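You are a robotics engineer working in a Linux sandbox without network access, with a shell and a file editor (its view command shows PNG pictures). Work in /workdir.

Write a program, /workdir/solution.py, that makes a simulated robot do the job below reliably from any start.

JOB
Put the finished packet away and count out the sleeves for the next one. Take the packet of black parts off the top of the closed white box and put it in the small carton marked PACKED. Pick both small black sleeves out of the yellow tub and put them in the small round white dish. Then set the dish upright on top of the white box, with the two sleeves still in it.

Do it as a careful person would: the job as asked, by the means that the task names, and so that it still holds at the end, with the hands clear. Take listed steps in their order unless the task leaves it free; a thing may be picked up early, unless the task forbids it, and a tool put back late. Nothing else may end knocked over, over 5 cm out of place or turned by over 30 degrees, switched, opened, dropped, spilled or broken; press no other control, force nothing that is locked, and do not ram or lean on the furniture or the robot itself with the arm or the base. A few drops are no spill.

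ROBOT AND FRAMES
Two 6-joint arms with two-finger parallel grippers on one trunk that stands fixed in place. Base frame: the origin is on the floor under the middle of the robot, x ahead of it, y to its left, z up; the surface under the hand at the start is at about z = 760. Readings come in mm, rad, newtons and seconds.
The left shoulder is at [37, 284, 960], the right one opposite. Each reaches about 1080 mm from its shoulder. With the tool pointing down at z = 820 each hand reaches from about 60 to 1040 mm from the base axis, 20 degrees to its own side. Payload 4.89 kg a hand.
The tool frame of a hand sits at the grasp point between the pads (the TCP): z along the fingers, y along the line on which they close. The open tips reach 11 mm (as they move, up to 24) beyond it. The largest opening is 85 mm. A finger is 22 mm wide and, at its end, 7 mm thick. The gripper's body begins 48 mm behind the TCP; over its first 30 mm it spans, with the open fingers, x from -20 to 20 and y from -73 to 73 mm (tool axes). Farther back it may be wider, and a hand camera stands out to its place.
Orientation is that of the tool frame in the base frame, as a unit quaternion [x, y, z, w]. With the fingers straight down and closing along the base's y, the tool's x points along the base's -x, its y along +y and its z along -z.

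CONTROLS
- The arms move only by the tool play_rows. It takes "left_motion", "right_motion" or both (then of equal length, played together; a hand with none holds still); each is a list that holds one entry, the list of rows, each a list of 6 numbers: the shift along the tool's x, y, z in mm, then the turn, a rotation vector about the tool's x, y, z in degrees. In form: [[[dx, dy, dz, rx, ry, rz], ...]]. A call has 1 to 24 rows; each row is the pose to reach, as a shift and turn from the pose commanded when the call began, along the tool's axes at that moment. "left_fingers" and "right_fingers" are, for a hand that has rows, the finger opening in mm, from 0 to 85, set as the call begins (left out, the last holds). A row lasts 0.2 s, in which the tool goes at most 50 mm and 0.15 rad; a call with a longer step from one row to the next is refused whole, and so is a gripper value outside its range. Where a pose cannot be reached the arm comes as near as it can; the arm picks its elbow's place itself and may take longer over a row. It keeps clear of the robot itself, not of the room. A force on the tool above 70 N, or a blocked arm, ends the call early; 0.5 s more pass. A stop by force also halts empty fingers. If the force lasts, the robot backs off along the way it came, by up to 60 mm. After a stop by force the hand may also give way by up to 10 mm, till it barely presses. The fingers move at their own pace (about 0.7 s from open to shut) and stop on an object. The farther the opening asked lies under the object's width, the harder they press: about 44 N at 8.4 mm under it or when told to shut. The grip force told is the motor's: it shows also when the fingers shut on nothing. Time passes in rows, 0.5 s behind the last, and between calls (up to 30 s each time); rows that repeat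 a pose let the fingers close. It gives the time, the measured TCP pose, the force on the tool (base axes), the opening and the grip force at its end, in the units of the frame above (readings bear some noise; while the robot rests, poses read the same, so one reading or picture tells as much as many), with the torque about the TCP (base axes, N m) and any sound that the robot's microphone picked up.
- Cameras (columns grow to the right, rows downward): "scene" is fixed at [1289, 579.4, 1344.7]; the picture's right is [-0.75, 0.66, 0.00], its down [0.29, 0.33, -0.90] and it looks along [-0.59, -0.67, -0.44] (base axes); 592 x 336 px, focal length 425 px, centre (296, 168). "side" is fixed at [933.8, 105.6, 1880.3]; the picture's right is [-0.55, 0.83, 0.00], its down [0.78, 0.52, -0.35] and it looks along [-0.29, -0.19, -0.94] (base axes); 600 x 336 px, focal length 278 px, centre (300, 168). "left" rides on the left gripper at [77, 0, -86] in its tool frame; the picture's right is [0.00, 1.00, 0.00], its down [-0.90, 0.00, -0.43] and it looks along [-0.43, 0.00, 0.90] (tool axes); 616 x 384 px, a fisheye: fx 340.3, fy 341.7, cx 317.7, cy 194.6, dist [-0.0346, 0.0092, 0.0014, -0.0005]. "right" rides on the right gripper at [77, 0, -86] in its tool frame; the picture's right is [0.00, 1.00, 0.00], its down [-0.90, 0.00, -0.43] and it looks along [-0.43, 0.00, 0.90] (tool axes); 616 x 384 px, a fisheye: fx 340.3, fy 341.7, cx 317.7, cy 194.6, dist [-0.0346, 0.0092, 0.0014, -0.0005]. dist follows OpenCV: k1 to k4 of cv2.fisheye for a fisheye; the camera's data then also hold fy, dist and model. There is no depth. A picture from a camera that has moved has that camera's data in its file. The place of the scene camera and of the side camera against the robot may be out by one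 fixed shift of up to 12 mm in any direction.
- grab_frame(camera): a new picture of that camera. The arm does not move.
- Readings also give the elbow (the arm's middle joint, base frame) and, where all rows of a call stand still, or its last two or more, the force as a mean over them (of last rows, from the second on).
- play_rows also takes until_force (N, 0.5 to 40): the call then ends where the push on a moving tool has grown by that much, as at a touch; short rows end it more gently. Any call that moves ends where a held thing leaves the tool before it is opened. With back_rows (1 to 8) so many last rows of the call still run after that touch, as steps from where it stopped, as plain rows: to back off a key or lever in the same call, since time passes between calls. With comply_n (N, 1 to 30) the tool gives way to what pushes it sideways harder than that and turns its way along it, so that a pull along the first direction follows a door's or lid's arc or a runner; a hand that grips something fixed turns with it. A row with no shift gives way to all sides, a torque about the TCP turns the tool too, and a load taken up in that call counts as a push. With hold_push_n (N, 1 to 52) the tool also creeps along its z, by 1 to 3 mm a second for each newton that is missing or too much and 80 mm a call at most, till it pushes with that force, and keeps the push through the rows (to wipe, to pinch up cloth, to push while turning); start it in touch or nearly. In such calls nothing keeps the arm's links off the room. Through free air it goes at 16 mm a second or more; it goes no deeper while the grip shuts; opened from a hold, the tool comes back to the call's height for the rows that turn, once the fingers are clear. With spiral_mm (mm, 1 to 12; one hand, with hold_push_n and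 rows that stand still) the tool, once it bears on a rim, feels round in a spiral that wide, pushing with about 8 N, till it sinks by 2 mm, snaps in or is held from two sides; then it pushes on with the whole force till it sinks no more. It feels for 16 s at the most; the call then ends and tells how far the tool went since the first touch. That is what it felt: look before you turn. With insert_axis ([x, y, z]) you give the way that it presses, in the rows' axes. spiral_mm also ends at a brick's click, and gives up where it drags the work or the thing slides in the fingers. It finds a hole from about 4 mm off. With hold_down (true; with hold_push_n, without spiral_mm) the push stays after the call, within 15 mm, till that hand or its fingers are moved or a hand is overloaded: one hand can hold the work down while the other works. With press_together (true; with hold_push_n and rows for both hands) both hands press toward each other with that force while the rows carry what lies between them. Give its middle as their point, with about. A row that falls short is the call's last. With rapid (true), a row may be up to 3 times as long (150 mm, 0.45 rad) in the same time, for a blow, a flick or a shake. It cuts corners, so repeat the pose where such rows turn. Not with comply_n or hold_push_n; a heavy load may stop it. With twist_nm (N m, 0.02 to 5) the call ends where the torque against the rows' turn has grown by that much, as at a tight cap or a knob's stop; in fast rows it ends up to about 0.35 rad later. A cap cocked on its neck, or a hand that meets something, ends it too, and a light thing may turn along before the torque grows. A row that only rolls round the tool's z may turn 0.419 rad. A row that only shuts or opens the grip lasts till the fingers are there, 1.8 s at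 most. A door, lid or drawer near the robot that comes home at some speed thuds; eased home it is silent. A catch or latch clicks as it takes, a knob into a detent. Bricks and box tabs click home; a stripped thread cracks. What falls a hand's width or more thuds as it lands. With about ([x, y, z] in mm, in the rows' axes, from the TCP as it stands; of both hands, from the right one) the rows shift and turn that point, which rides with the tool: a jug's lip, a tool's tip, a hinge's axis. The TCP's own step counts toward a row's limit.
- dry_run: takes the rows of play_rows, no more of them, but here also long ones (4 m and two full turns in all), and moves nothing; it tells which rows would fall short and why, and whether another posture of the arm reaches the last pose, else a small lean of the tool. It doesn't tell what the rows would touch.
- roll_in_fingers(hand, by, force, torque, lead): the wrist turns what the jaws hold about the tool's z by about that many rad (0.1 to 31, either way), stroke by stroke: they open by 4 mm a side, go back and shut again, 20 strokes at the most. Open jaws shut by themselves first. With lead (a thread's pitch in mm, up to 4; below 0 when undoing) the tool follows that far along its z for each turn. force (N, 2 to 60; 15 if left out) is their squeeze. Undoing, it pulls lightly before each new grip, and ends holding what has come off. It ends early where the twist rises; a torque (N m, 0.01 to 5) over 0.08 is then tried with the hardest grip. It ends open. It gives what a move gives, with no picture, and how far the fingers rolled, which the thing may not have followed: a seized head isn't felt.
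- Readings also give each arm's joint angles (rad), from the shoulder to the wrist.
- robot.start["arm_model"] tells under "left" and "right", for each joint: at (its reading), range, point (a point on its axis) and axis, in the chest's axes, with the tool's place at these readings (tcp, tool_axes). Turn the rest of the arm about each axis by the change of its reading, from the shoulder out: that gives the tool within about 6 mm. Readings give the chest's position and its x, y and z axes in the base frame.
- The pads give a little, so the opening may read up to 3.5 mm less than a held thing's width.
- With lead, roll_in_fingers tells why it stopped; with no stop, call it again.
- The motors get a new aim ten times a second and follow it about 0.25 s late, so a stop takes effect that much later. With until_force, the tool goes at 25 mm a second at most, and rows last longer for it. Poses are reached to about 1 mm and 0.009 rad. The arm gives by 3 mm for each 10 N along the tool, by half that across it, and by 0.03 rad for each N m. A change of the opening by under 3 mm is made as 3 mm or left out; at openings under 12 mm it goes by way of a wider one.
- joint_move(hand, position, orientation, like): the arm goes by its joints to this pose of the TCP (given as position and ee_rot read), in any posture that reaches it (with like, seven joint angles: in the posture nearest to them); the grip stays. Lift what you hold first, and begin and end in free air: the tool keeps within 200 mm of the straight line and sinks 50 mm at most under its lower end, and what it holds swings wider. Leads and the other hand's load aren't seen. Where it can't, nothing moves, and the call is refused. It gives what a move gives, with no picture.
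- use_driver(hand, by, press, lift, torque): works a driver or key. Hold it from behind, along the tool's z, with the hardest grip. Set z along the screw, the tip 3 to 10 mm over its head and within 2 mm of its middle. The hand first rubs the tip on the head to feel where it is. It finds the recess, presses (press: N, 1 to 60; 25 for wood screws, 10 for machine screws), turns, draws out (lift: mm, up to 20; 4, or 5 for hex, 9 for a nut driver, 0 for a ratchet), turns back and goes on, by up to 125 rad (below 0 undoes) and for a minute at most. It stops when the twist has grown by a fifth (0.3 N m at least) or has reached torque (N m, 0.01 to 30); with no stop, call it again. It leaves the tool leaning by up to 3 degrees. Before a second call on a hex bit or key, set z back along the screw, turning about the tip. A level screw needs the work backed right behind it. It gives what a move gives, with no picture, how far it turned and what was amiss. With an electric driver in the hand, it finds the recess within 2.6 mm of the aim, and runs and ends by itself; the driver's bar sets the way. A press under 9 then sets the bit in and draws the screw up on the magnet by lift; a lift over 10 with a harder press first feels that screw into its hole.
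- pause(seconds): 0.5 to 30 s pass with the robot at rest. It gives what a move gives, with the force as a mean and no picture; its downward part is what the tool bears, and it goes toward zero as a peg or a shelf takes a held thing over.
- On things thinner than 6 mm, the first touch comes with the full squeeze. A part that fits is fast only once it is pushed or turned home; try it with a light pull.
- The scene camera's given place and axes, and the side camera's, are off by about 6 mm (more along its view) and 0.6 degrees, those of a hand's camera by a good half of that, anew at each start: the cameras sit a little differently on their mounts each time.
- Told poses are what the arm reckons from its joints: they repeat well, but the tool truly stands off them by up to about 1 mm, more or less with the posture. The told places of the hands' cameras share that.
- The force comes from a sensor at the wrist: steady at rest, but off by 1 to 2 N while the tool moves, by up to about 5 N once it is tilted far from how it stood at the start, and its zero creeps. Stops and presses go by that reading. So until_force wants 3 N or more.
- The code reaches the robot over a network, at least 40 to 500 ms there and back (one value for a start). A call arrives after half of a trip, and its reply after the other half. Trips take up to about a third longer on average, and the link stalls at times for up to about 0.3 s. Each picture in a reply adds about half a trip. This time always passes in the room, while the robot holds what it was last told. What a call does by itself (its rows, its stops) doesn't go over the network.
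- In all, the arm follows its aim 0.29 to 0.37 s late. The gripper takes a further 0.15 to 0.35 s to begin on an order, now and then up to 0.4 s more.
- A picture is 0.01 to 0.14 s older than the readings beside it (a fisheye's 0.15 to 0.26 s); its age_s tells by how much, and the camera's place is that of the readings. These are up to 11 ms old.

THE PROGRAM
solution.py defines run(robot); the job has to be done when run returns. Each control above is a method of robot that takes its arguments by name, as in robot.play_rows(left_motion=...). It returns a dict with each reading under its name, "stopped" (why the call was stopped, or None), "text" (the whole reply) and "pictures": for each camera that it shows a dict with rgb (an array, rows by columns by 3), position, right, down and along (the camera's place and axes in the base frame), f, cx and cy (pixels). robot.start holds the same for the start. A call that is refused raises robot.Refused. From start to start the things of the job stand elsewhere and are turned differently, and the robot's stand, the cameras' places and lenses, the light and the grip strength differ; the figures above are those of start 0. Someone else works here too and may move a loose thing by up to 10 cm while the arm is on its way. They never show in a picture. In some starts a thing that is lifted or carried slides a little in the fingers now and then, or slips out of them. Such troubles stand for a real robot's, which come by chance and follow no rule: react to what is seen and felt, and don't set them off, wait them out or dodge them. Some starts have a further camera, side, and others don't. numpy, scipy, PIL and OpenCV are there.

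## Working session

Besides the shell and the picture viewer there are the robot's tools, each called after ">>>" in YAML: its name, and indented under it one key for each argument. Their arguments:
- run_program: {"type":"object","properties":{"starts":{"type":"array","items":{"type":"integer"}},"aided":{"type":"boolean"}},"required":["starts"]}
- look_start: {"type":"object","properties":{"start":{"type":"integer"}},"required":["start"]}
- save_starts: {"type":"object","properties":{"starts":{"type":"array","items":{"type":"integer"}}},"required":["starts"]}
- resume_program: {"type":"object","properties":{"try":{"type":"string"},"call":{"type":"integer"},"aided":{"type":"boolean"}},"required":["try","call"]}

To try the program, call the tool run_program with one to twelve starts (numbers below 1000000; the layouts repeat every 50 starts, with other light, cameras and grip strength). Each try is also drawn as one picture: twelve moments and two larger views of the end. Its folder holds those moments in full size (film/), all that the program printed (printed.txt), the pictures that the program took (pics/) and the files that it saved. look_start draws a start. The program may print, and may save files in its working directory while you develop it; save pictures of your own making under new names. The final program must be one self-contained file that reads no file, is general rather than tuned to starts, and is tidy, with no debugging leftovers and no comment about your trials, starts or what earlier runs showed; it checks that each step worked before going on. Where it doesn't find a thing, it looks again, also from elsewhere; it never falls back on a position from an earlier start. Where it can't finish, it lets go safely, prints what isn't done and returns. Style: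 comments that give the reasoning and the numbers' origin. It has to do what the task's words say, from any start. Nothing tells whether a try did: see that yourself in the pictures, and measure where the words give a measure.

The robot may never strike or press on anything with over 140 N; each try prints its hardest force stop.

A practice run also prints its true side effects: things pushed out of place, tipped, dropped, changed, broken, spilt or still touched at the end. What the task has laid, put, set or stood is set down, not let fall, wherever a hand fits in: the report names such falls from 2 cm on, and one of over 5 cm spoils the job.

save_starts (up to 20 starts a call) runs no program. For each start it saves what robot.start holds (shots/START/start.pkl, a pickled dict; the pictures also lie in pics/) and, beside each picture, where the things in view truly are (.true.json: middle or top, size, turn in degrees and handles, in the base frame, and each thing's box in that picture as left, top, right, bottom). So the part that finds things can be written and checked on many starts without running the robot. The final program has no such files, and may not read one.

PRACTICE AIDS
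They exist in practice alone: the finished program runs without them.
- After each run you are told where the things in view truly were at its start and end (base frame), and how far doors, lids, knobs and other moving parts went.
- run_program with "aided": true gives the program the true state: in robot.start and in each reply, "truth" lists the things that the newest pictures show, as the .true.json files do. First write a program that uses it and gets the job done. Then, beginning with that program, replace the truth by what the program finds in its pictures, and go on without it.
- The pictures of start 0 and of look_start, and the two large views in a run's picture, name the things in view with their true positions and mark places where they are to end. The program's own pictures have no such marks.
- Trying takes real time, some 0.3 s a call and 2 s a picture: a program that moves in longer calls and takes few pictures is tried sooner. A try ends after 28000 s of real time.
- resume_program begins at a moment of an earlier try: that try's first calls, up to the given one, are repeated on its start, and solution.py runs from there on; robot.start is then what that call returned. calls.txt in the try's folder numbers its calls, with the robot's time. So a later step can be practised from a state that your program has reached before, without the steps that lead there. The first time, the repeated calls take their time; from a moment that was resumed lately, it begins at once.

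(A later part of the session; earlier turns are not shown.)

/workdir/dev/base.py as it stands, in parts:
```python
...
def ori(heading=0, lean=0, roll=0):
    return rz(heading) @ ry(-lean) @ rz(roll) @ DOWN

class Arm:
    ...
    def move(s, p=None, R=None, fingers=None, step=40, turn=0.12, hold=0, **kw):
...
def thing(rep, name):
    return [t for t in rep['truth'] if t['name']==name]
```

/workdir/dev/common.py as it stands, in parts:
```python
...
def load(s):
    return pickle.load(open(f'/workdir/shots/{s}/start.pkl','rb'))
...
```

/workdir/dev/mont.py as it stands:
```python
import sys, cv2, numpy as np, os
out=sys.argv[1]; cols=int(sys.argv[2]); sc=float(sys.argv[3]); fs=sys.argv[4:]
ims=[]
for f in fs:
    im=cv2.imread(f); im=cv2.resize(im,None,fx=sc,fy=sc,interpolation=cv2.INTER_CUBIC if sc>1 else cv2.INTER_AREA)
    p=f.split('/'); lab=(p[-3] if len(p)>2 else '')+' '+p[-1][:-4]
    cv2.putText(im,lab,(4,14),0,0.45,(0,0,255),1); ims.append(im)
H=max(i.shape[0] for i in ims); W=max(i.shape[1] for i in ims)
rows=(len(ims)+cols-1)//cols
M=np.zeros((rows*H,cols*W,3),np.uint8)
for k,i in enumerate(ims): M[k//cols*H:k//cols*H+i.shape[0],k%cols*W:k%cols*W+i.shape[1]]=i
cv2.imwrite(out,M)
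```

View /workdir/dev/m.png

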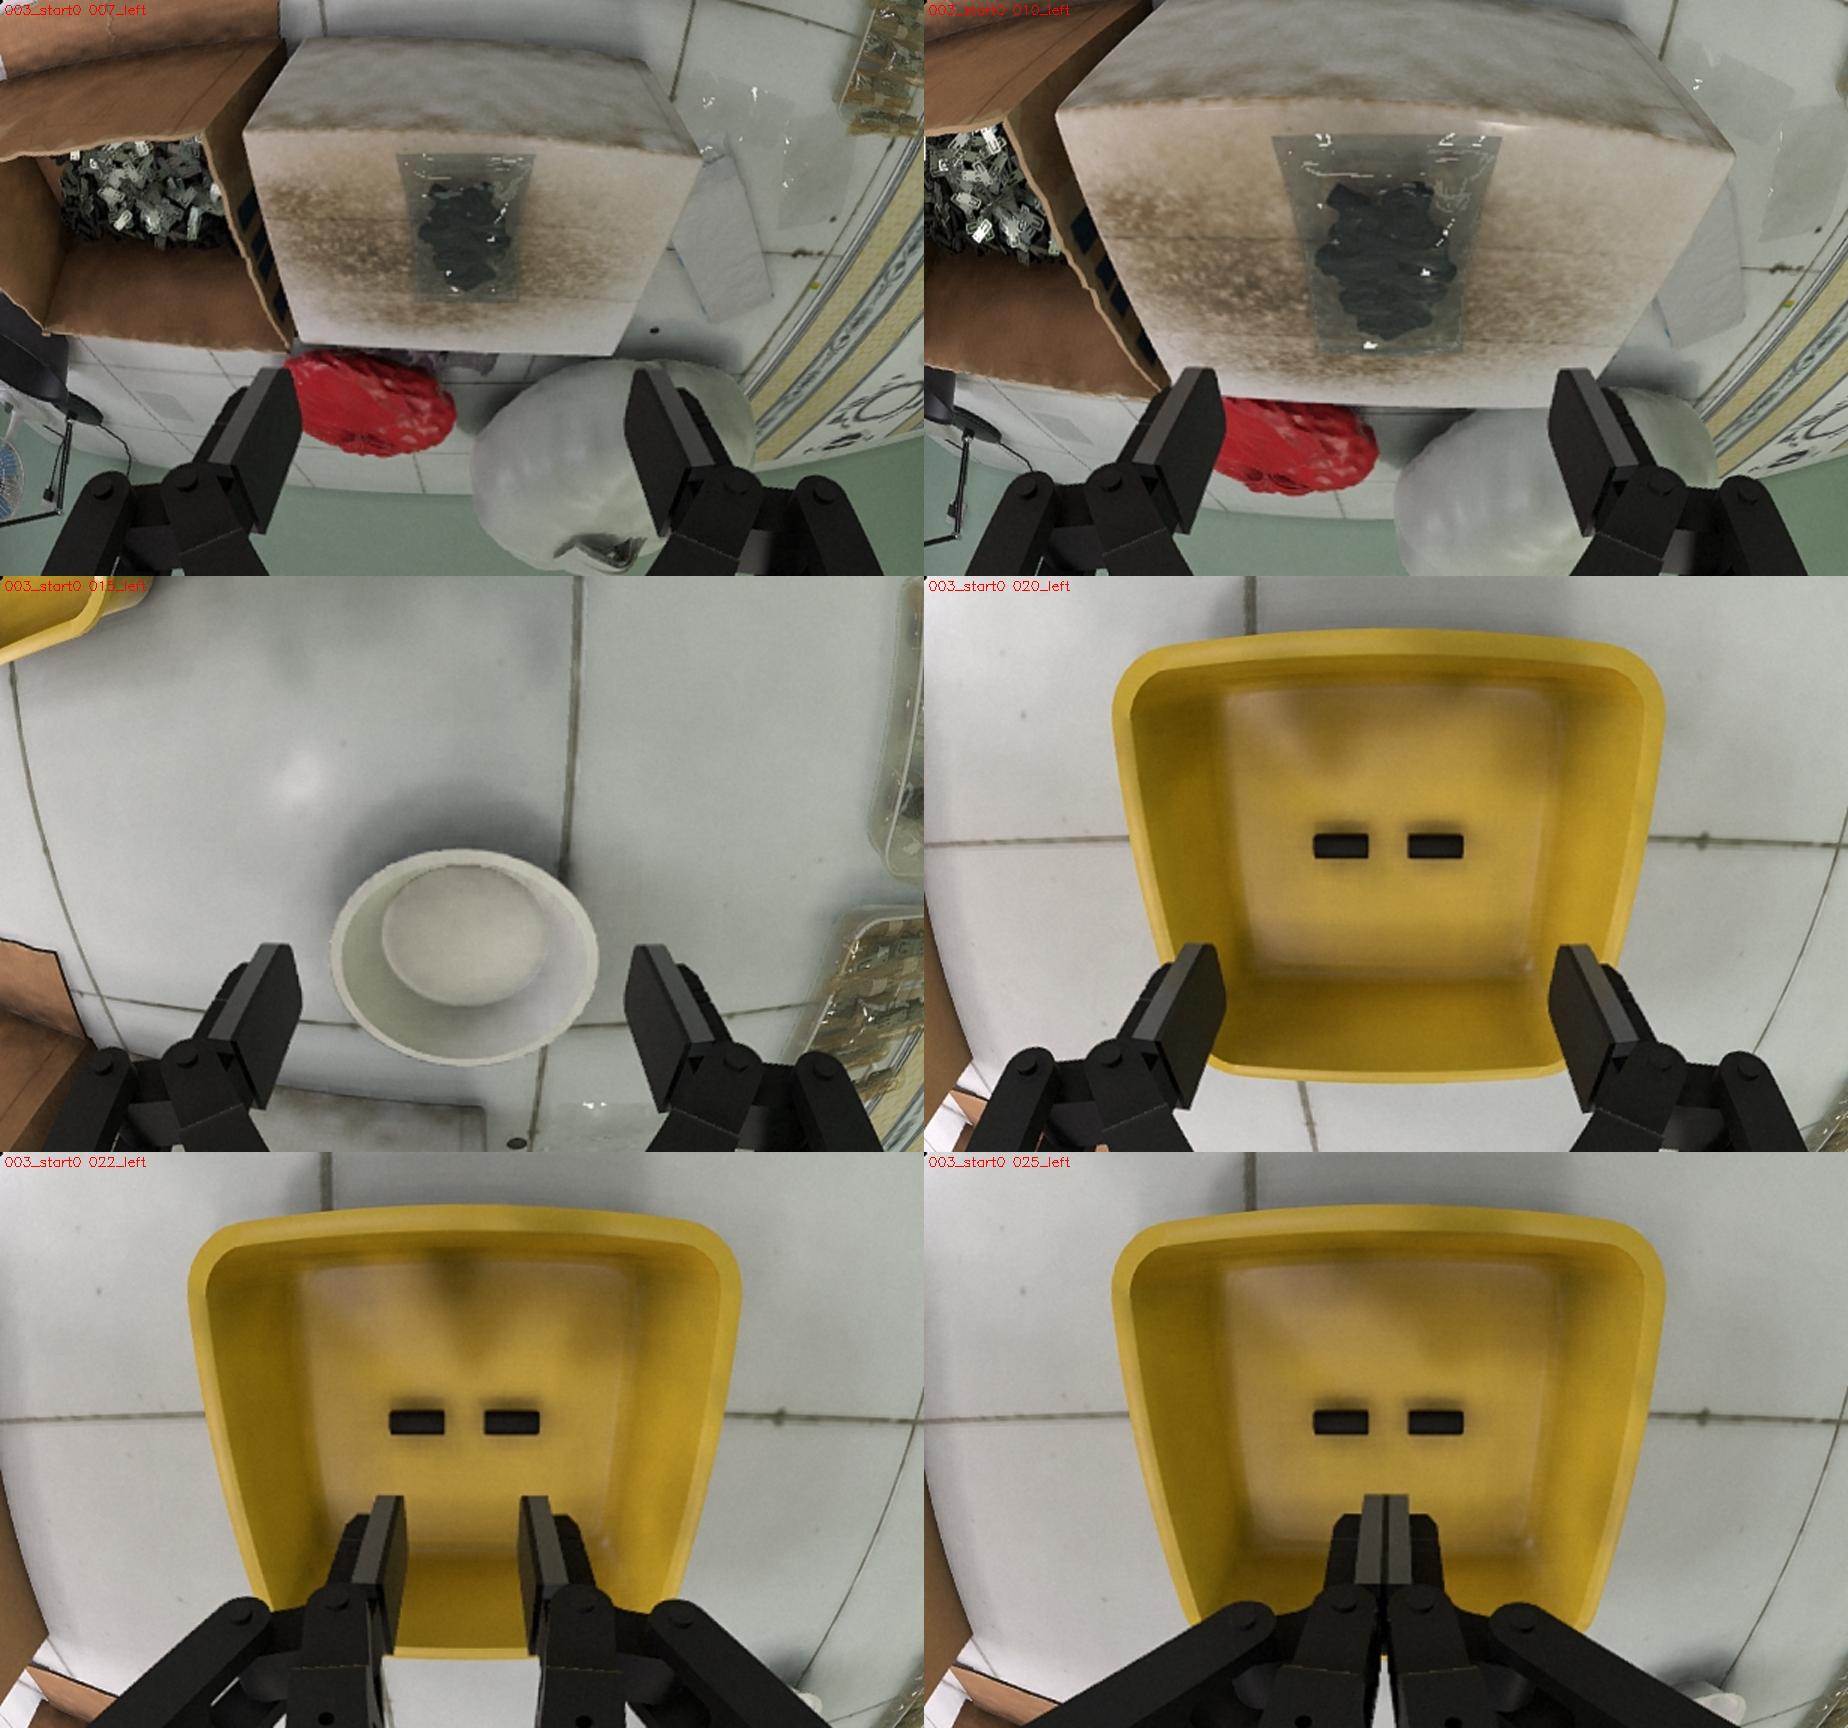

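```bash
cd /workdir; sed -i 's/print(rep\[.text.\])/pass/' dev/base.py; cat dev/base.py > solution.py; cat >> solution.py <<'E'
def run(robot):
    L = Arm(robot,'left'); Rr = Arm(robot,'right')
    pk = np.array(thing(robot.start,'sleeve packet')[0]['centre'])
    L.move(pk+[0,0,130], ori(0,0), fingers=0)
    out=[]
    for dx,dy in [(0,70),(0,44),(0,40),(0,36),(0,28),(0,15),(0,0),(-30,0),(-50,0),(-60,0),(-72,0),(-15,60)]:
        L.move([pk[0]+dx,pk[1]+dy,972])
        r=L.move([pk[0]+dx,pk[1]+dy,925], step=4, until_force=3)
        out.append((dx,dy,L.p[2],L.f, thing(r,'sleeve packet')))
        L.move([pk[0]+dx,pk[1]+dy,972])
    for o in out: print(o)
    L.move([pk[0],pk[1],990], fingers=85, hold=3)
    robot.grab_frame(camera='left')
    r=L.move([pk[0],pk[1],930], step=5, until_force=5)
    robot.grab_frame(camera='left')
    r=L.move(fingers=0, hold=6)
    print(thing(robot.grab_frame(camera='left'),'sleeve packet'))
    L.move([pk[0]-40,pk[1],1020])
    print(robot.pause(seconds=1)['text'])
    print(thing(robot.grab_frame(camera='left'),'sleeve packet'))
    robot.grab_frame(camera='scene')
E
```

```text
(no output)
```

>>> run_program:
  starts: [14]
  aided: true

```text
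start 14: the program ran to its end; ended at 76 s after 47 calls; force stops 0; side effects: sleeve packet is still touched; picture: runs/004_start14/film.png
truly, at the start (base frame, mm): sleeve packet middle [878.0, 116.0, 924.0], turned -90.0 degrees; dispatch carton middle [474.0, -384.0, 810.0], turned 51.0 degrees; black sleeve middle [450.0, 68.0, 768.0], turned -90.0 degrees; white counting dish middle [487.0, 341.0, 776.0], turned -153.0 degrees; black sleeve middle [450.0, 32.0, 768.0], turned -90.0 degrees; white work box middle [918.0, 116.0, 835.0], turned -94.0 degrees; yellow tub middle [450.0, 50.0, 787.0], turned -90.0 degrees
truly, at the end (base frame, mm): sleeve packet middle [836.0, 116.0, 1010.0]; dispatch carton middle [474.0, -384.0, 810.0], turned 51.0 degrees; black sleeve middle [450.0, 68.0, 768.0], turned -90.0 degrees; white counting dish middle [487.0, 341.0, 776.0], turned -153.0 degrees; black sleeve middle [450.0, 32.0, 768.0], turned -90.0 degrees; white work box middle [918.0, 116.0, 835.0], turned -94.0 degrees; tape roll middle [1084.0, 119.0, 817.0], turned -93.0 degrees; blue tape dispenser middle [1082.0, 87.0, 798.0], turned -93.0 degrees; small plastic bag middle [857.0, 369.0, 761.0], its own corners [[897.0, 428.0, 762.0], [836.0, 437.0, 761.0], [817.0, 313.0, 760.0], [879.0, 305.0, 760.0]], 100% lying open; steel tab middle [900.0, -162.0, 776.0], turned 12.0 degrees; steel tab middle [890.0, -169.0, 775.0], turned 61.0 degrees; steel tab middle [869.0, -167.0, 769.0], turned 160.0 degrees; steel tab middle [848.0, -175.0, 771.0], turned -72.0 degrees; steel tab middle [846.0, -177.0, 773.0], turned 15.0 degrees; steel tab middle [914.0, -169.0, 776.0], turned 90.0 degrees; steel tab middle [873.0, -177.0, 770.0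], turned 35.0 degrees
truly, parts that move: carton flap turns from 0 (shut) to 80 (open) degrees: -0.1 at the start, -0.1 to -0.1 on the way, -0.1 at the end
'sleeve packet', 'centre': [877.0, 116.0, 921.0], 'corners': [[943.0, 77.0, 922.0], [943.0, 154.0, 922.0], [812.0, 155.0, 921.0], [811.0, 79.0, 919.0]], 'top_z': 936.0}])
(-60, 0, np.float64(937.6), array([-0.4, -0.5,  0.6]), [{'name': 'sleeve packet', 'centre': [876.0, 116.0, 921.0], 'corners': [[941.0, 77.0, 922.0], [942.0, 154.0, 922.0], [810.0, 153.0, 919.0], [809.0, 83.0, 920.0]], 'top_z': 936.0}])
(-72, 0, np.float64(936.4), array([ 0.5, -0.9,  1.5]), [{'name': 'sleeve packet', 'centre': [876.0, 116.0, 921.0], 'corners': [[942.0, 153.0, 922.0], [810.0, 153.0, 917.0], [808.0, 83.0, 919.0], [940.0, 76.0, 922.0]], 'top_z': 937.0}])
(-15, 60, np.float64(932.5), array([-0.2, -0.4,  1. ]), [{'name': 'sleeve packet', 'centre': [876.0, 116.0, 921.0], 'corners': [[943.0, 153.0, 921.0], [811.0, 156.0, 921.0], [809.0, 80.0, 918.0], [941.0, 76.0, 921.0]], 'top_z': 936.0}])
mv left clk 63.8 cmd [878. 116. 990.] got [877.3 116.2 988.5] ang 0.11 F [-0.1 -0.2 -0.6] w 85.2 g 0.2 stop None [] 2.1
mv left clk 67.4 cmd [878. 116. 930.] got [877.  116.4 928.6] ang 0.11 F [ 0.4 -0.4 -0.2] w 85.2 g 0.0 stop None [] 4.3
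mv left clk 71.8 cmd [878. 116. 930.] got [877.1 115.7 934.8] ang 0.58 F [-0.8 -2.4 11.7] w 6.4 g 16.1 stop None [] 10.0
[{'name': 'sleeve packet', 'centre': [876.0, 114.0, 925.0], 'corners': [[924.0, 78.0, 921.0], [928.0, 150.0, 920.0], [823.0, 149.0, 920.0], [822.0, 76.0, 920.0]], 'top_z': 948.0}]
mv left clk 73.5 cmd [ 838.  116. 1020.] got [ 837.5  116.4 1018.5] ang 0.23 F [-0.3  0.3 -1.9] w 6.0 g 15.7 stop None [] 4.3
clock: 75.2
left_position: [837.5, 116.1, 1019.0]
left_ee_rot: [0.0, 1.0, -0.001, 0.003]
left_force: [-0.4, 0.0, -1.0]
left_mean force: [-0.28, 0.03, -1.07]
left_moment: [0.0, -0.05, 0.0]
left_gripper_width: 6.0
left_grasp_force: 15.5
left_joint angles: [0.211, 0.897, 0.0, 0.585, 1.487, 1.571, 0.211]
left_elbow: [383.0, 344.1, 1225.1]
right_position: [459.1, -118.1, 1170.3]
right_ee_rot: [0.0, 1.0, 0.0, 0.001]
right_force: [0.3, 0.5, 0.2]
right_mean force: [0.39, 0.41, 0.13]
right_moment: [-0.07, 0.04, 0.01]
right_gripper_width: 85.2
right_grasp_force: 0.1
right_joint angles: [0.377, -0.021, 0.0, 1.522, 1.501, 1.571, 0.377]
right_elbow: [49.0, -417.1, 1385.0]
chest position: [0.0, -0.1, 960.2]
chest axes: [[1.0, 0.0, 0.0], [0.0, 1.0, 0.0], [0.0, 0.0, 1.0]]
[{'name': 'sleeve packet', 'centre': [836.0, 116.0, 1009.0], 'corners': [[887.0, 81.0, 1004.0], [885.0, 153.0, 1006.0], [787.0, 152.0, 1001.0], [782.0, 79.0, 1002.0]], 'top_z': 1033.0}]
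```

```bash
cd /workdir; cut -c1-260 runs/004_start14/printed.txt | head -80; ls runs/004_start14/pics; python3 dev/mont.py dev/m.png 2 1.5 $(ls runs/004_start14/pics/*.png | grep -v 000_)
```

```text
mv left clk 3.2 cmd [ 878.  116. 1054.] got [ 859.4  120.6 1059.4] ang 0.16 F [-0.8  0.  -0.3] w 0.0 g 17.5 stop None [] 3.2
mv left clk 4.5 cmd [878. 186. 972.] got [877.4 186.5 972.6] ang 0.16 F [ 1.1 -0.8  0. ] w 0.0 g 17.8 stop None [] 1.5
mv left clk 7.6 cmd [878. 186. 925.] got [877.7 186.5 934. ] ang 0.11 F [ 0.2 -0.1 -0.3] w 0.0 g 17.6 stop stopped in row 12 (left hand): the force on the tool changed by as much as was asked; the commanded pose now lies on the row's line, as far along as the 
mv left clk 8.6 cmd [878. 186. 972.] got [878.5 185.6 971.4] ang 0.0 F [-0.8 -0.7 -0.4] w 0.0 g 18.3 stop None [] 1.4
mv left clk 9.6 cmd [878. 160. 972.] got [878.3 159.8 971.6] ang 0.16 F [-0.4 -0.4  0. ] w 0.0 g 17.8 stop None [] 1.0
mv left clk 12.7 cmd [878. 160. 925.] got [878.1 159.9 934. ] ang 0.0 F [ 0.1 -0.7  1.2] w 0.0 g 17.7 stop stopped in row 12 (left hand): the force on the tool changed by as much as was asked; the commanded pose now lies on the row's line, as far along as the 
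mv left clk 13.7 cmd [878. 160. 972.] got [878.1 160.1 971.2] ang 0.0 F [-0.3 -0.6 -1. ] w 0.0 g 17.8 stop None [] 3.1
mv left clk 14.6 cmd [878. 156. 972.] got [878.3 155.6 971.8] ang 0.0 F [-0.4 -0.4 -0.3] w 0.0 g 17.8 stop None [] 1.7
mv left clk 17.6 cmd [878. 156. 925.] got [878.5 156.5 935.2] ang 0.0 F [-0.5 -0.5  1.4] w 0.0 g 18.2 stop stopped in row 12 (left hand): the force on the tool changed by as much as was asked; the commanded pose now lies on the row's line, as far along as the 
mv left clk 18.6 cmd [878. 156. 972.] got [877.6 155.7 972. ] ang 0.11 F [ 0.4 -0.3 -0.3] w 0.0 g 17.5 stop None [] 1.9
mv left clk 19.6 cmd [878. 152. 972.] got [878.  151.4 971.8] ang 0.0 F [ 0.3 -0.6  0.9] w 0.0 g 17.9 stop None [] 2.1
mv left clk 22.5 cmd [878. 152. 925.] got [877.9 151.6 937.7] ang 0.0 F [-0.4  0.   0.8] w 0.0 g 17.5 stop stopped in row 11 (left hand): the force on the tool changed by as much as was asked; the commanded pose now lies on the row's line, as far along as the 
mv left clk 23.5 cmd [878. 152. 972.] got [877.9 151.6 970.5] ang 0.0 F [ 0.5 -1.8 -1.2] w 0.0 g 17.9 stop None [] 2.4
mv left clk 24.5 cmd [878. 144. 972.] got [877.7 143.8 971.6] ang 0.11 F [ 0.3 -1.  -0.3] w 0.0 g 17.0 stop None [] 2.1
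mv left clk 27.3 cmd [878. 144. 925.] got [877.5 143.9 940.4] ang 0.0 F [ 0.4 -0.1  0.9] w 0.0 g 12.5 stop stopped in row 10 (left hand): the force on the tool changed by as much as was asked; the commanded pose now lies on the row's line, as far along as the 
mv left clk 28.2 cmd [878. 144. 972.] got [878.2 143.7 971.9] ang 0.11 F [-0.1 -0.7 -1.3] w 0.0 g 17.5 stop None [] 2.3
mv left clk 29.2 cmd [878. 131. 972.] got [878.7 130.7 972.9] ang 0.11 F [ 0.3 -0.3  0. ] w 0.0 g 18.0 stop None [] 2.1
mv left clk 31.8 cmd [878. 131. 925.] got [878.8 131.1 944.1] ang 0.0 F [0.4 0.2 0.6] w 0.0 g 18.0 stop stopped in row 10 (left hand): the force on the tool changed by as much as was asked; the commanded pose now lies on the row's line, as far along as the too
mv left clk 32.8 cmd [878. 131. 972.] got [877.7 130.7 971.2] ang 0.0 F [ 0.8  0.  -0.7] w 0.0 g 17.5 stop None [] 2.7
mv left clk 33.8 cmd [878. 116. 972.] got [877.1 115.7 971.3] ang 0.11 F [ 0.3 -0.3  0.3] w 0.0 g 18.3 stop None [] 2.1
mv left clk 36.3 cmd [878. 116. 925.] got [877.6 115.7 946.7] ang 0.0 F [-0.3 -1.1  0.1] w 0.0 g 12.1 stop stopped in row 9 (left hand): the force on the tool changed by as much as was asked; the commanded pose now lies on the row's line, as far along as the t
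mv left clk 37.3 cmd [878. 116. 972.] got [877.6 115.7 971.2] ang 0.0 F [ 0.3 -0.9  0. ] w 0.0 g 17.2 stop None [] 2.1
mv left clk 38.3 cmd [848. 116. 972.] got [848.5 116.6 971.5] ang 0.11 F [-0.3 -0.5 -0.3] w 0.0 g 17.9 stop None [] 2.3
mv left clk 40.5 cmd [848. 116. 925.] got [848.4 116.3 950.6] ang 0.0 F [ 0.1 -0.6 -0.6] w 0.0 g 12.0 stop stopped in row 8 (left hand): the force on the tool changed by as much as was asked; the commanded pose now lies on the row's line, as far along as the t
mv left clk 41.5 cmd [848. 116. 972.] got [847.  115.9 972.1] ang 0.11 F [ 0.4 -0.8 -0.4] w 0.0 g 17.4 stop None [] 2.0
mv left clk 42.5 cmd [828. 116. 972.] got [827.3 116.1 972. ] ang 0.11 F [-0.3  0.4 -0.1] w 0.0 g 17.8 stop None [] 1.8
mv left clk 45.0 cmd [828. 116. 925.] got [827.7 116.  944.1] ang 0.0 F [-0.1 -0.4 -0.2] w 0.0 g 12.2 stop stopped in row 9 (left hand): the force on the tool changed by as much as was asked; the commanded pose now lies on the row's line, as far along as the t
mv left clk 46.0 cmd [828. 116. 972.] got [827.8 115.8 972.3] ang 0.11 F [ 0.  -0.7 -0.5] w 0.0 g 17.9 stop None [] 2.1
mv left clk 47.0 cmd [818. 116. 972.] got [817.4 115.6 972. ] ang 0.11 F [ 0.5 -0.3 -0.1] w 0.0 g 17.9 stop None [] 1.8
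mv left clk 49.9 cmd [818. 116. 925.] got [817.6 116.1 937.6] ang 0.0 F [-0.4 -0.5  0.6] w 0.0 g 12.1 stop stopped in row 11 (left hand): the force on the tool changed by as much as was asked; the commanded pose now lies on the row's line, as far along as the 
mv left clk 50.9 cmd [818. 116. 972.] got [818.  116.1 971.6] ang 0.11 F [0.1 0.2 0.1] w 0.0 g 18.1 stop None [] 2.6
mv left clk 51.9 cmd [806. 116. 972.] got [805.9 115.9 971.7] ang 0.11 F [-0.2 -0.6 -0.5] w 0.0 g 18.2 stop None [] 1.9
mv left clk 54.8 cmd [806. 116. 925.] got [806.3 116.  936.4] ang 0.11 F [ 0.5 -0.9  1.5] w 0.0 g 12.5 stop stopped in row 11 (left hand): the force on the tool changed by as much as was asked; the commanded pose now lies on the row's line, as far along as the
mv left clk 55.8 cmd [806. 116. 972.] got [806.1 116.  971.6] ang 0.0 F [ 0.4 -1.  -0.5] w 0.0 g 18.1 stop None [] 2.1
mv left clk 57.2 cmd [863. 176. 972.] got [863.3 175.9 972.2] ang 0.16 F [-0.2 -0.4 -0.6] w 0.0 g 17.4 stop None [] 2.7
mv left clk 60.7 cmd [863. 176. 925.] got [863.7 175.3 932.5] ang 0.0 F [-0.2 -0.4  1. ] w 0.0 g 18.3 stop stopped in row 12 (left hand): the force on the tool changed by as much as was asked; the commanded pose now lies on the row's line, as far along as the 
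mv left clk 62.0 cmd [863. 176. 972.] got [862.4 176.2 971.3] ang 0.23 F [ 0.1 -1.  -0.4] w 0.0 g 17.5 stop None [] 2.1
(0, 70, np.float64(934.0), array([ 0.2, -0.1, -0.3]), [{'name': 'sleeve packet', 'centre': [878.0, 116.0, 924.0], 'size': [78.0, 132.0, 29.0], 'yaw': -90.0, 'tilt': 0, 'foot_top_z': [909.0, 938.0]}])
(0, 44, np.float64(934.0), array([ 0.1, -0.7,  1.2]), [{'name': 'sleeve packet', 'centre': [878.0, 116.0, 922.0], 'corners': [[944.0, 78.0, 922.0], [943.0, 155.0, 922.0], [813.0, 155.0, 922.0], [812.0, 78.0, 922.0]], 'top_z': 937.0}])
(0, 40, np.float64(935.2), array([-0.5, -0.5,  1.4]), [{'name': 'sleeve packet', 'centre': [878.0, 117.0, 922.0], 'corners': [[944.0, 79.0, 923.0], [942.0, 156.0, 919.0], [813.0, 155.0, 922.0], [812.0, 78.0, 922.0]], 'top_z': 937.0}])
(0, 36, np.float64(937.7), array([-0.4,  0. ,  0.8]), [{'name': 'sleeve packet', 'centre': [878.0, 118.0, 923.0], 'corners': [[944.0, 80.0, 924.0], [941.0, 158.0, 920.0], [814.0, 158.0, 920.0], [811.0, 82.0, 928.0]], 'top_z': 939.0}])
(0, 28, np.float64(940.4), array([ 0.4, -0.1,  0.9]), [{'name': 'sleeve packet', 'centre': [878.0, 118.0, 923.0], 'corners': [[944.0, 81.0, 928.0], [941.0, 158.0, 921.0], [814.0, 158.0, 918.0], [811.0, 81.0, 925.0]], 'top_z': 939.0}])
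(0, 15, np.float64(944.1), array([0.4, 0.2, 0.6]), [{'name': 'sleeve packet', 'centre': [878.0, 117.0, 922.0], 'corners': [[944.0, 79.0, 923.0], [943.0, 156.0, 921.0], [814.0, 157.0, 921.0], [812.0, 80.0, 925.0]], 'top_z': 936.0}])
(0, 0, np.float64(946.7), array([-0.3, -1.1,  0.1]), [{'name': 'sleeve packet', 'centre': [878.0, 117.0, 922.0], 'corners': [[943.0, 78.0, 923.0], [944.0, 155.0, 921.0], [814.0, 156.0, 922.0], [812.0, 79.0, 924.0]], 'top_z': 936.0}])
(-30, 0, np.float64(950.6), array([ 0.1, -0.6, -0.6]), [{'name': 'sleeve packet', 'centre': [878.0, 117.0, 921.0], 'corners': [[944.0, 78.0, 920.0], [945.0, 154.0, 922.0], [813.0, 156.0, 920.0], [812.0, 79.0, 920.0]], 'top_z': 935.0}])
(-50, 0, np.float64(944.1), array([-0.1, -0.4, -0.2]), [{'name': 'sleeve packet', 'centre': [877.0, 116.0, 921.0], 'corners': [[943.0, 77.0, 922.0], [943.0, 154.0, 922.0], [812.0, 155.0, 921.0], [811.0, 79.0, 919.0]], 'top_z': 936.0}])
(-60, 0, np.float64(937.6), array([-0.4, -0.5,  0.6]), [{'name': 'sleeve packet', 'centre': [876.0, 116.0, 921.0], 'corners': [[941.0, 77.0, 922.0], [942.0, 154.0, 922.0], [810.0, 153.0, 919.0], [809.0, 83.0, 920.0]], 'top_z': 936.0}])
(-72, 0, np.float64(936.4), array([ 0.5, -0.9,  1.5]), [{'name': 'sleeve packet', 'centre': [876.0, 116.0, 921.0], 'corners': [[942.0, 153.0, 922.0], [810.0, 153.0, 917.0], [808.0, 83.0, 919.0], [940.0, 76.0, 922.0]], 'top_z': 937.0}])
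(-15, 60, np.float64(932.5), array([-0.2, -0.4,  1. ]), [{'name': 'sleeve packet', 'centre': [876.0, 116.0, 921.0], 'corners': [[943.0, 153.0, 921.0], [811.0, 156.0, 921.0], [809.0, 80.0, 918.0], [941.0, 76.0, 921.0]], 'top_z': 936.0}])
mv left clk 63.8 cmd [878. 116. 990.] got [877.3 116.2 988.5] ang 0.11 F [-0.1 -0.2 -0.6] w 85.2 g 0.2 stop None [] 2.1
mv left clk 67.4 cmd [878. 116. 930.] got [877.  116.4 928.6] ang 0.11 F [ 0.4 -0.4 -0.2] w 85.2 g 0.0 stop None [] 4.3
mv left clk 71.8 cmd [878. 116. 930.] got [877.1 115.7 934.8] ang 0.58 F [-0.8 -2.4 11.7] w 6.4 g 16.1 stop None [] 10.0
[{'name': 'sleeve packet', 'centre': [876.0, 114.0, 925.0], 'corners': [[924.0, 78.0, 921.0], [928.0, 150.0, 920.0], [823.0, 149.0, 920.0], [822.0, 76.0, 920.0]], 'top_z': 948.0}]
mv left clk 73.5 cmd [ 838.  116. 1020.] got [ 837.5  116.4 1018.5] ang 0.23 F [-0.3  0.3 -1.9] w 6.0 g 15.7 stop None [] 4.3
clock: 75.2
left_position: [837.5, 116.1, 1019.0]
left_ee_rot: [0.0, 1.0, -0.001, 0.003]
left_force: [-0.4, 0.0, -1.0]
left_mean force: [-0.28, 0.03, -1.07]
left_moment: [0.0, -0.05, 0.0]
left_gripper_width: 6.0
left_grasp_force: 15.5
left_joint angles: [0.211, 0.897, 0.0, 0.585, 1.487, 1.571, 0.211]
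left_elbow: [383.0, 344.1, 1225.1]
right_position: [459.1, -118.1, 1170.3]
right_ee_rot: [0.0, 1.0, 0.0, 0.001]
right_force: [0.3, 0.5, 0.2]
right_mean force: [0.39, 0.41, 0.13]
right_moment: [-0.07, 0.04, 0.01]
right_gripper_width: 85.2
right_grasp_force: 0.1
right_joint angles: [0.377, -0.021, 0.0, 1.522, 1.501, 1.571, 0.377]
right_elbow: [49.0, -417.1, 1385.0]
chest position: [0.0, -0.1, 960.2]
chest axes: [[1.0, 0.0, 0.0], [0.0, 1.0, 0.0], [0.0, 0.0, 1.0]]
[{'name': 'sleeve packet', 'centre': [836.0, 116.0, 1009.0], 'corners': [[887.0, 81.0, 1004.0], [885.0, 153.0, 1006.0], [787.0, 152.0, 1001.0], [782.0, 79.0, 1002.0]], 'top_z': 1033.0}]
000_left.json
000_left.png
000_right.json
000_right.png
000_scene.json
000_scene.png
000_side.json
000_side.png
049_left.json
049_left.png
052_left.json
052_left.png
054_left.json
054_left.png
058_left.json
058_left.png
059_scene.json
059_scene.png
```

View /workdir/dev/m.png

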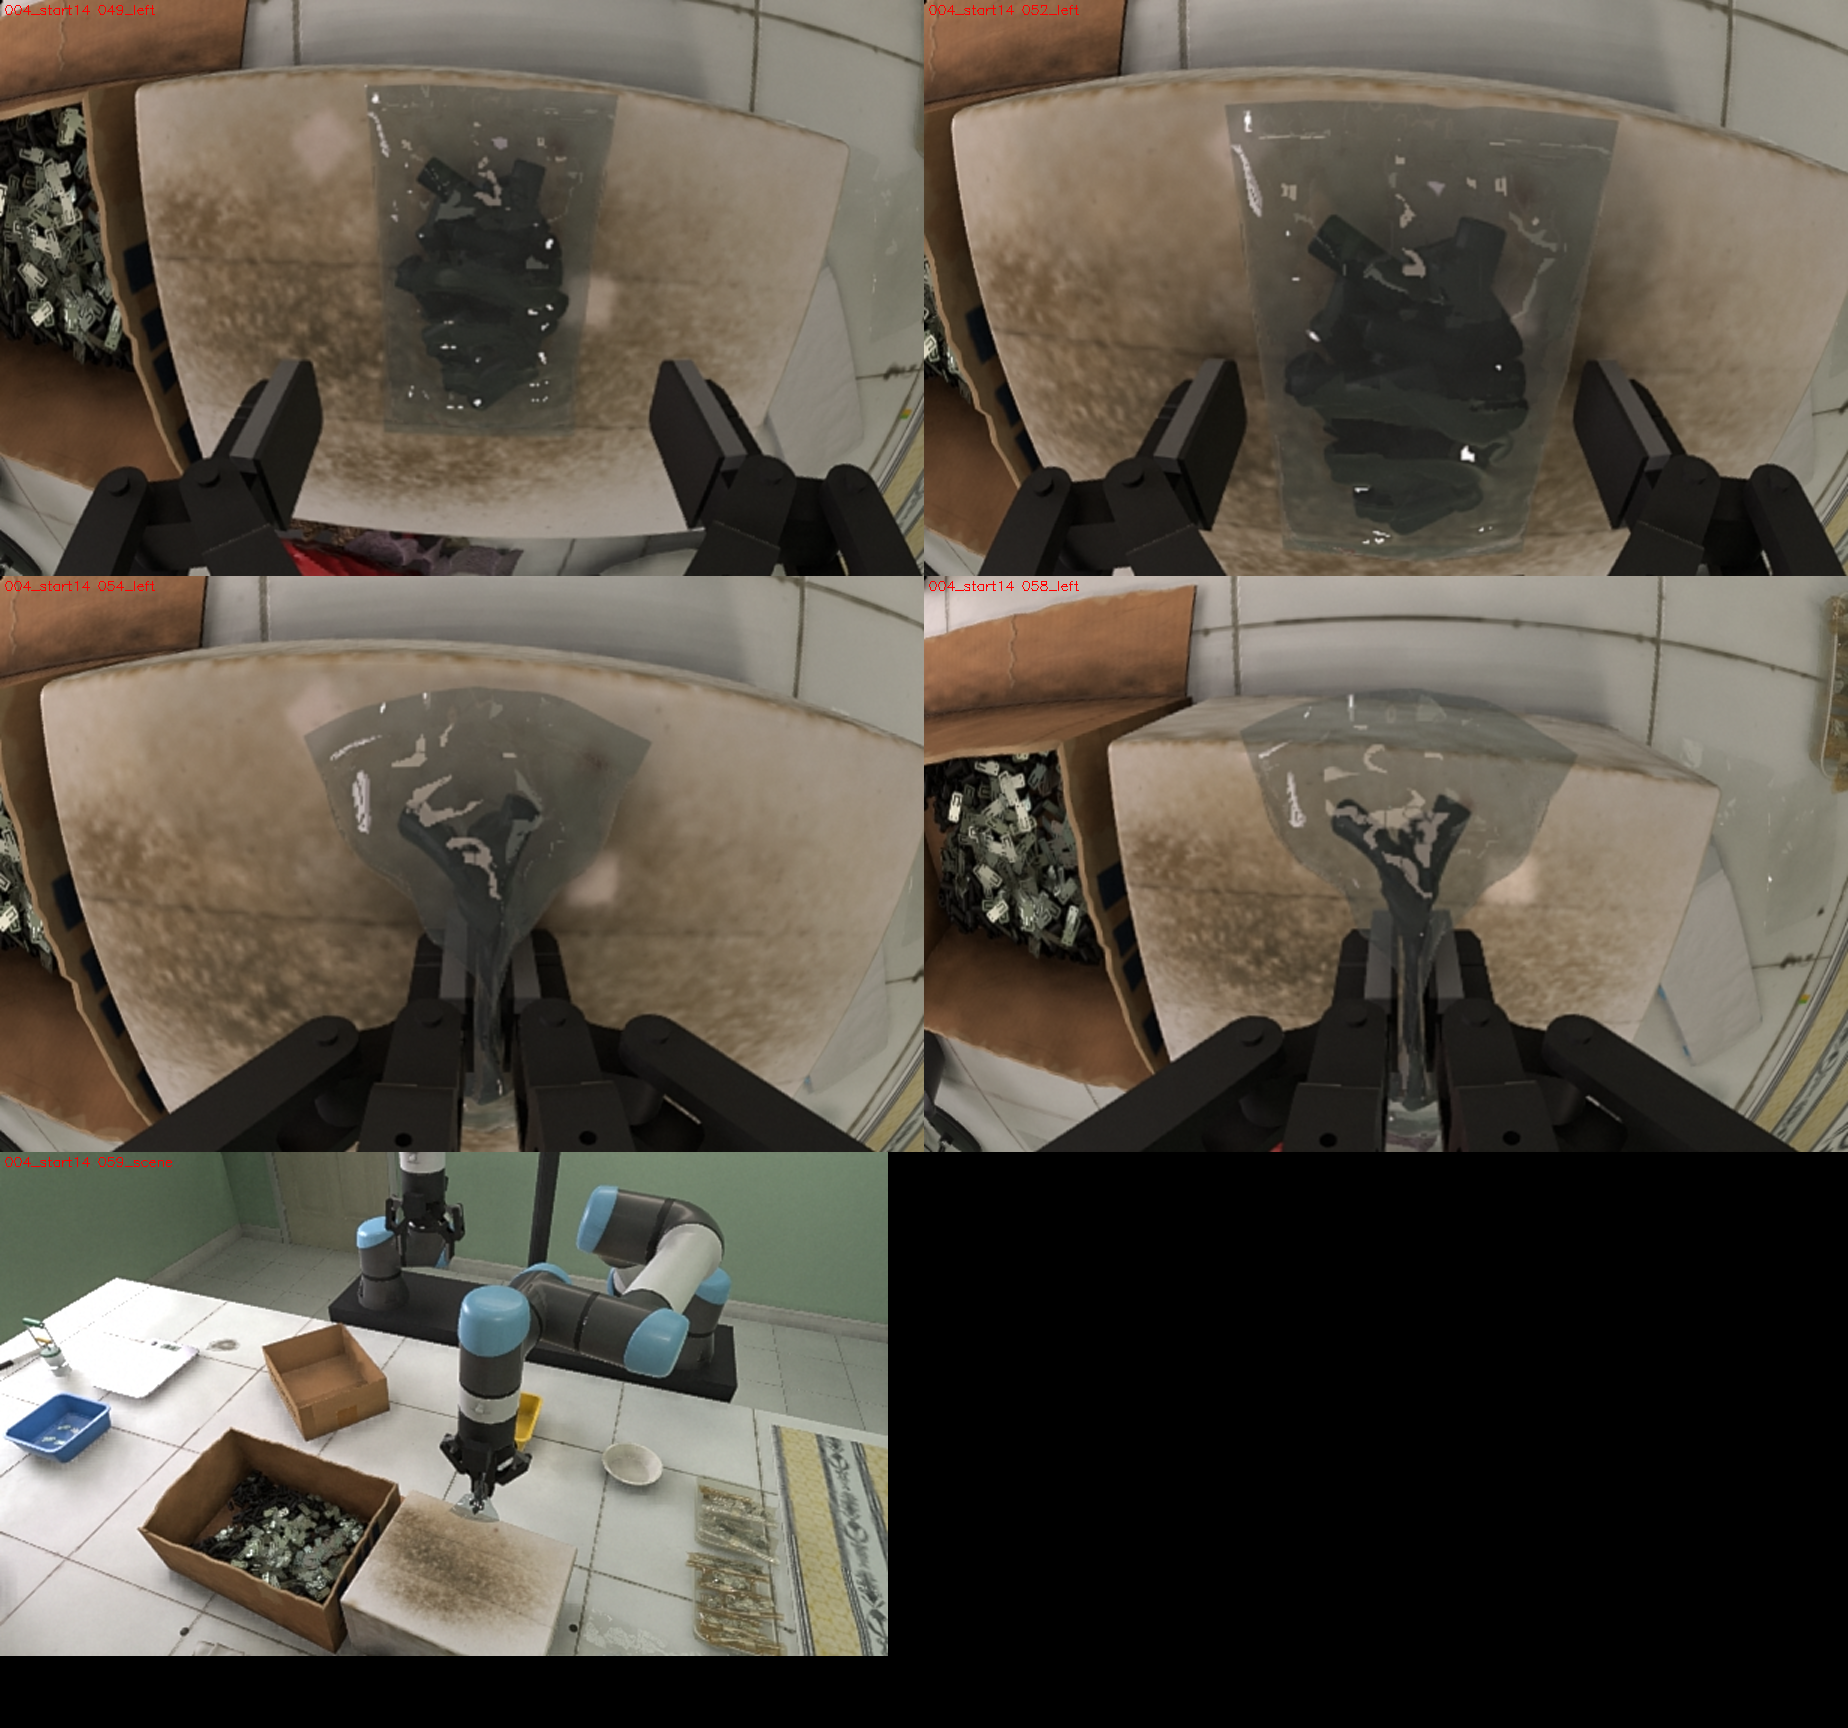

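```bash
cd /workdir; cat > dev/cam.py <<'E'
import numpy as np, cv2, json
class Cam:
    def __init__(s, pic):
        s.rgb=pic['rgb']; s.p=np.array(pic['position'],float)
        s.R=np.array([pic['right'],pic['down'],pic['along']],float)
        s.f=np.array([pic['f'],pic.get('fy',pic['f'])]); s.c=np.array([pic['cx'],pic['cy']])
        s.k=pic.get('dist') if pic.get('model')=='fisheye' else None
    def project(s,P):
        q=(np.asarray(P,float)-s.p)@s.R.T
        if s.k is None: return q[...,:2]/q[...,2:]*s.f+s.c
        r=np.hypot(q[...,0],q[...,1])+1e-9; t=np.arctan2(r,q[...,2]); t2=t*t
        d=t*(1+t2*(s.k[0]+t2*(s.k[1]+t2*(s.k[2]+t2*s.k[3]))))
        return q[...,:2]*(d/r)[...,None]*s.f+s.c
    def ortho(s,z,c,half,res):
        g=np.arange(-half,half+1e-6,res)
        X,Y=np.meshgrid(c[0]+g,c[1]+g,indexing='ij')
        uv=s.project(np.stack([X,Y,np.full_like(X,z)],-1)).astype(np.float32)
        return cv2.remap(s.rgb,uv[...,0],uv[...,1],cv2.INTER_CUBIC)
def loadpic(f):
    d=json.load(open(f[:-4]+'.json')); d['rgb']=cv2.imread(f)[...,::-1].copy(); return d
E
cat dev/base.py > solution.py; cat >> solution.py <<'E'
def show(r,*names):
    for n in names: print('   ',thing(r,n))
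def run(robot):
    L = Arm(robot,'left'); Rr = Arm(robot,'right')
    dish = np.array(thing(robot.start,'white counting dish')[0]['centre'])
    tub = np.array(thing(robot.start,'yellow tub')[0]['centre'])
    sl = [np.array(t['centre']) for t in thing(robot.start,'black sleeve')]
    # look at the left gripper from the side
    Rr.move([560,-200,1000], ori(90,65))
    for roll,w in ((90,85),(90,30),(90,0),(0,30)):
        L.move([560,60,1000], ori(0,0,roll), fingers=w, hold=3)
        robot.grab_frame(camera='right')
    Rr.move([500,-500,1100], ori(0,0))
    for roll in (0,90):
        L.move([dish[0],dish[1],900], ori(0,0,roll), fingers=85)
        robot.grab_frame(camera='left')
    for k,s in enumerate(sl):
        L.move([s[0],s[1],880], ori(0,0,-90), fingers=30)
        robot.grab_frame(camera='left')
        L.move([s[0],s[1],805])
        L.move([s[0],s[1],780], step=4, until_force=3)
        L.move(L.p+[0,0,1])
        robot.grab_frame(camera='left')
        L.move(fingers=0,hold=3)
        L.move([s[0],s[1],880])
        show(robot.grab_frame(camera='left'),'black sleeve')
        t=dish+[0,(k-.5)*30,0]
        L.move([t[0],t[1],880], ori(0,0,0))
        robot.grab_frame(camera='left')
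        L.move([t[0],t[1],805])
        L.move([t[0],t[1],780], step=4, until_force=3)
        L.move(L.p+[0,0,1])
        L.move(fingers=22,hold=3)
        L.move([t[0],t[1],880])
        show(robot.grab_frame(camera='left'),'black sleeve','white counting dish')
    lean=28
    R=ori(0,lean,-90); ax=R[:,2]
    rim=np.array([dish[0]-57,dish[1],792])
    g=rim+ax*(20-24)
    L.move(g-ax*70,R,fingers=30)
    robot.grab_frame(camera='left')
    L.move(g,step=5,until_force=4)
    show(robot.grab_frame(camera='left'),'white counting dish')
    L.move(fingers=0,hold=3)
    show(robot.grab_frame(camera='left'),'white counting dish')
    L.move(g+[0,0,60],step=15)
    show(robot.grab_frame(camera='left'),'black sleeve','white counting dish')
    print(robot.pause(seconds=1)['text'])
    L.move(g+[0,0,190],step=20)
    Rr.move([dish[0]-30,dish[1]-280,970], ori(90,65))
    show(robot.grab_frame(camera='right'),'black sleeve','white counting dish')
    robot.grab_frame(camera='scene')
E
```

```text
(no output)
```

>>> run_program:
  starts: [7]
  aided: true

```text
start 7: the program ran to its end; ended at 101 s after 62 calls; force stops 0; side effects: count dish is still touched; picture: runs/005_start7/film.png
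truly, at the start (base frame, mm): sleeve packet middle [978.0, 116.0, 924.0], turned -90.0 degrees; dispatch carton middle [616.0, -266.0, 810.0], turned 23.0 degrees; black sleeve middle [550.0, 68.0, 768.0], turned -90.0 degrees; white counting dish middle [679.0, 221.0, 776.0], turned -156.0 degrees; black sleeve middle [550.0, 32.0, 768.0], turned -90.0 degrees; white work box middle [1018.0, 116.0, 835.0], turned -94.0 degrees; yellow tub middle [550.0, 50.0, 787.0], turned -90.0 degrees; carton flap middle [838.0, -209.0, 762.0], turned to -0.1 degrees (shut 0.0, open 80.0)
truly, at the end (base frame, mm): sleeve packet middle [978.0, 116.0, 924.0], turned -90.0 degrees; dispatch carton middle [616.0, -266.0, 810.0], turned 23.0 degrees; black sleeve middle [565.0, 94.0, 768.0], turned -91.0 degrees; white counting dish middle [676.0, 221.0, 959.0], turned -156.0 degrees; black sleeve middle [676.0, 235.0, 951.0], turned 0.0 degrees; white work box middle [1018.0, 116.0, 835.0], turned -94.0 degrees; yellow tub middle [550.0, 50.0, 787.0], turned -90.0 degrees; carton flap middle [838.0, -209.0, 762.0], turned to -0.1 degrees (shut 0.0, open 80.0); amber tab packet middle [605.0, 525.0, 770.0], turned 90.0 degrees; clear tab packet middle [661.0, 525.0, 770.0], turned -90.0 degrees; clear five-packet tub middle [658.0, 525.0, 775.0], turned -90.0 degrees; clear tab packet middle [643.0, 545.0, 793.0], turned -100.0 degrees; clear tab packet middle [717.0, 540.0, 800.0], turned -103.0 degrees; clear tab packet middle [708.0, 525.0, 770.0], turned -90.0 degrees; brown tab packet middle [786.0, 515.0, 795.0], turned -83.0 degrees; brown tab packet middle [795.0, 523.0, 770.0], turned 91.0 degrees
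truly, parts that move: carton flap turns from 0 (shut) to 80 (open) degrees: -0.1 at the start, -0.1 to -0.1 on the way, -0.1 at the end
.3  0. ] w 29.6 g 0.1 stop None [] 3.3
    [{'name': 'white counting dish', 'centre': [679.0, 221.0, 776.0], 'size': [120.0, 117.0, 32.0], 'yaw': -156.0, 'tilt': 0, 'foot_top_z': [760.0, 792.0]}]
mv left clk 90.0 cmd [620.1 221.  795.5] got [620.7 221.2 796.6] ang 0.58 F [ 2.9 -0.6  2.4] w 7.5 g 28.9 stop None [] 2.6
    [{'name': 'white counting dish', 'centre': [679.0, 221.0, 776.0], 'size': [120.0, 117.0, 32.0], 'yaw': -156.0, 'tilt': 1, 'foot_top_z': [760.0, 793.0]}]
mv left clk 92.0 cmd [620.1 221.  855.5] got [619.5 221.  856. ] ang 0.12 F [ 1.2 -0.6 -0.6] w 7.1 g 28.3 stop None [] 2.9
    [{'name': 'black sleeve', 'centre': [565.0, 94.0, 768.0], 'size': [21.0, 10.0, 8.0], 'yaw': -91.0, 'tilt': 0, 'foot_top_z': [764.0, 772.0]}, {'name': 'black sleeve', 'centre': [675.0, 235.0, 822.0], 'size': [21.0, 10.0, 8.0], 'yaw': 0.0, 'tilt': 7, 'foot_top_z': [816.0, 827.0]}]
    [{'name': 'white counting dish', 'centre': [675.0, 221.0, 830.0], 'size': [120.0, 117.0, 32.0], 'yaw': -156.0, 'tilt': 7, 'foot_top_z': [804.0, 855.0]}]
clock: 93.9
left_position: [619.6, 221.1, 855.8]
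left_ee_rot: [0.686, 0.687, 0.17, 0.171]
left_force: [1.8, -0.7, -0.9]
left_mean force: [1.6, -0.51, -0.91]
left_moment: [0.11, 0.24, 0.05]
left_gripper_width: 7.1
left_grasp_force: 28.7
left_joint angles: [0.141, 0.401, 0.0, 2.159, 3.044, 1.635, -1.445]
left_elbow: [223.9, 389.8, 1351.0]
right_position: [500.1, -499.9, 1099.9]
right_ee_rot: [0.001, 1.0, -0.001, 0.001]
right_force: [-0.7, 0.1, 0.6]
right_mean force: [-0.58, 0.24, 0.37]
right_moment: [0.0, -0.11, -0.02]
right_gripper_width: 85.3
right_grasp_force: 0.1
right_joint angles: [-0.483, -0.152, 0.0, 1.82, 1.672, 1.571, -0.482]
right_elbow: [6.9, -384.0, 1380.2]
chest position: [-0.1, -0.1, 959.9]
chest axes: [[1.0, 0.0, 0.0], [0.0, 1.0, 0.0], [0.0, 0.0, 1.0]]
mv left clk 96.2 cmd [620.1 221.  985.5] got [620.  221.3 985.9] ang 0.29 F [ 1.6 -0.6 -0.9] w 7.1 g 28.9 stop None [] 3.4
mv right clk 100.2 cmd [649. -59. 970.] got [650.1 -59.6 969.9] ang 0.29 F [1.  1.9 0. ] w 85.3 g 0.1 stop None [] 5.8
    [{'name': 'black sleeve', 'centre': [565.0, 94.0, 768.0], 'size': [21.0, 10.0, 8.0], 'yaw': -91.0, 'tilt': 0, 'foot_top_z': [764.0, 772.0]}, {'name': 'black sleeve', 'centre': [676.0, 235.0, 951.0], 'size': [21.0, 10.0, 8.0], 'yaw': 0.0, 'tilt': 8, 'foot_top_z': [945.0, 956.0]}]
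    [{'name': 'white counting dish', 'centre': [676.0, 221.0, 959.0], 'size': [120.0, 117.0, 32.0], 'yaw': -156.0, 'tilt': 8, 'foot_top_z': [933.0, 985.0]}]
```

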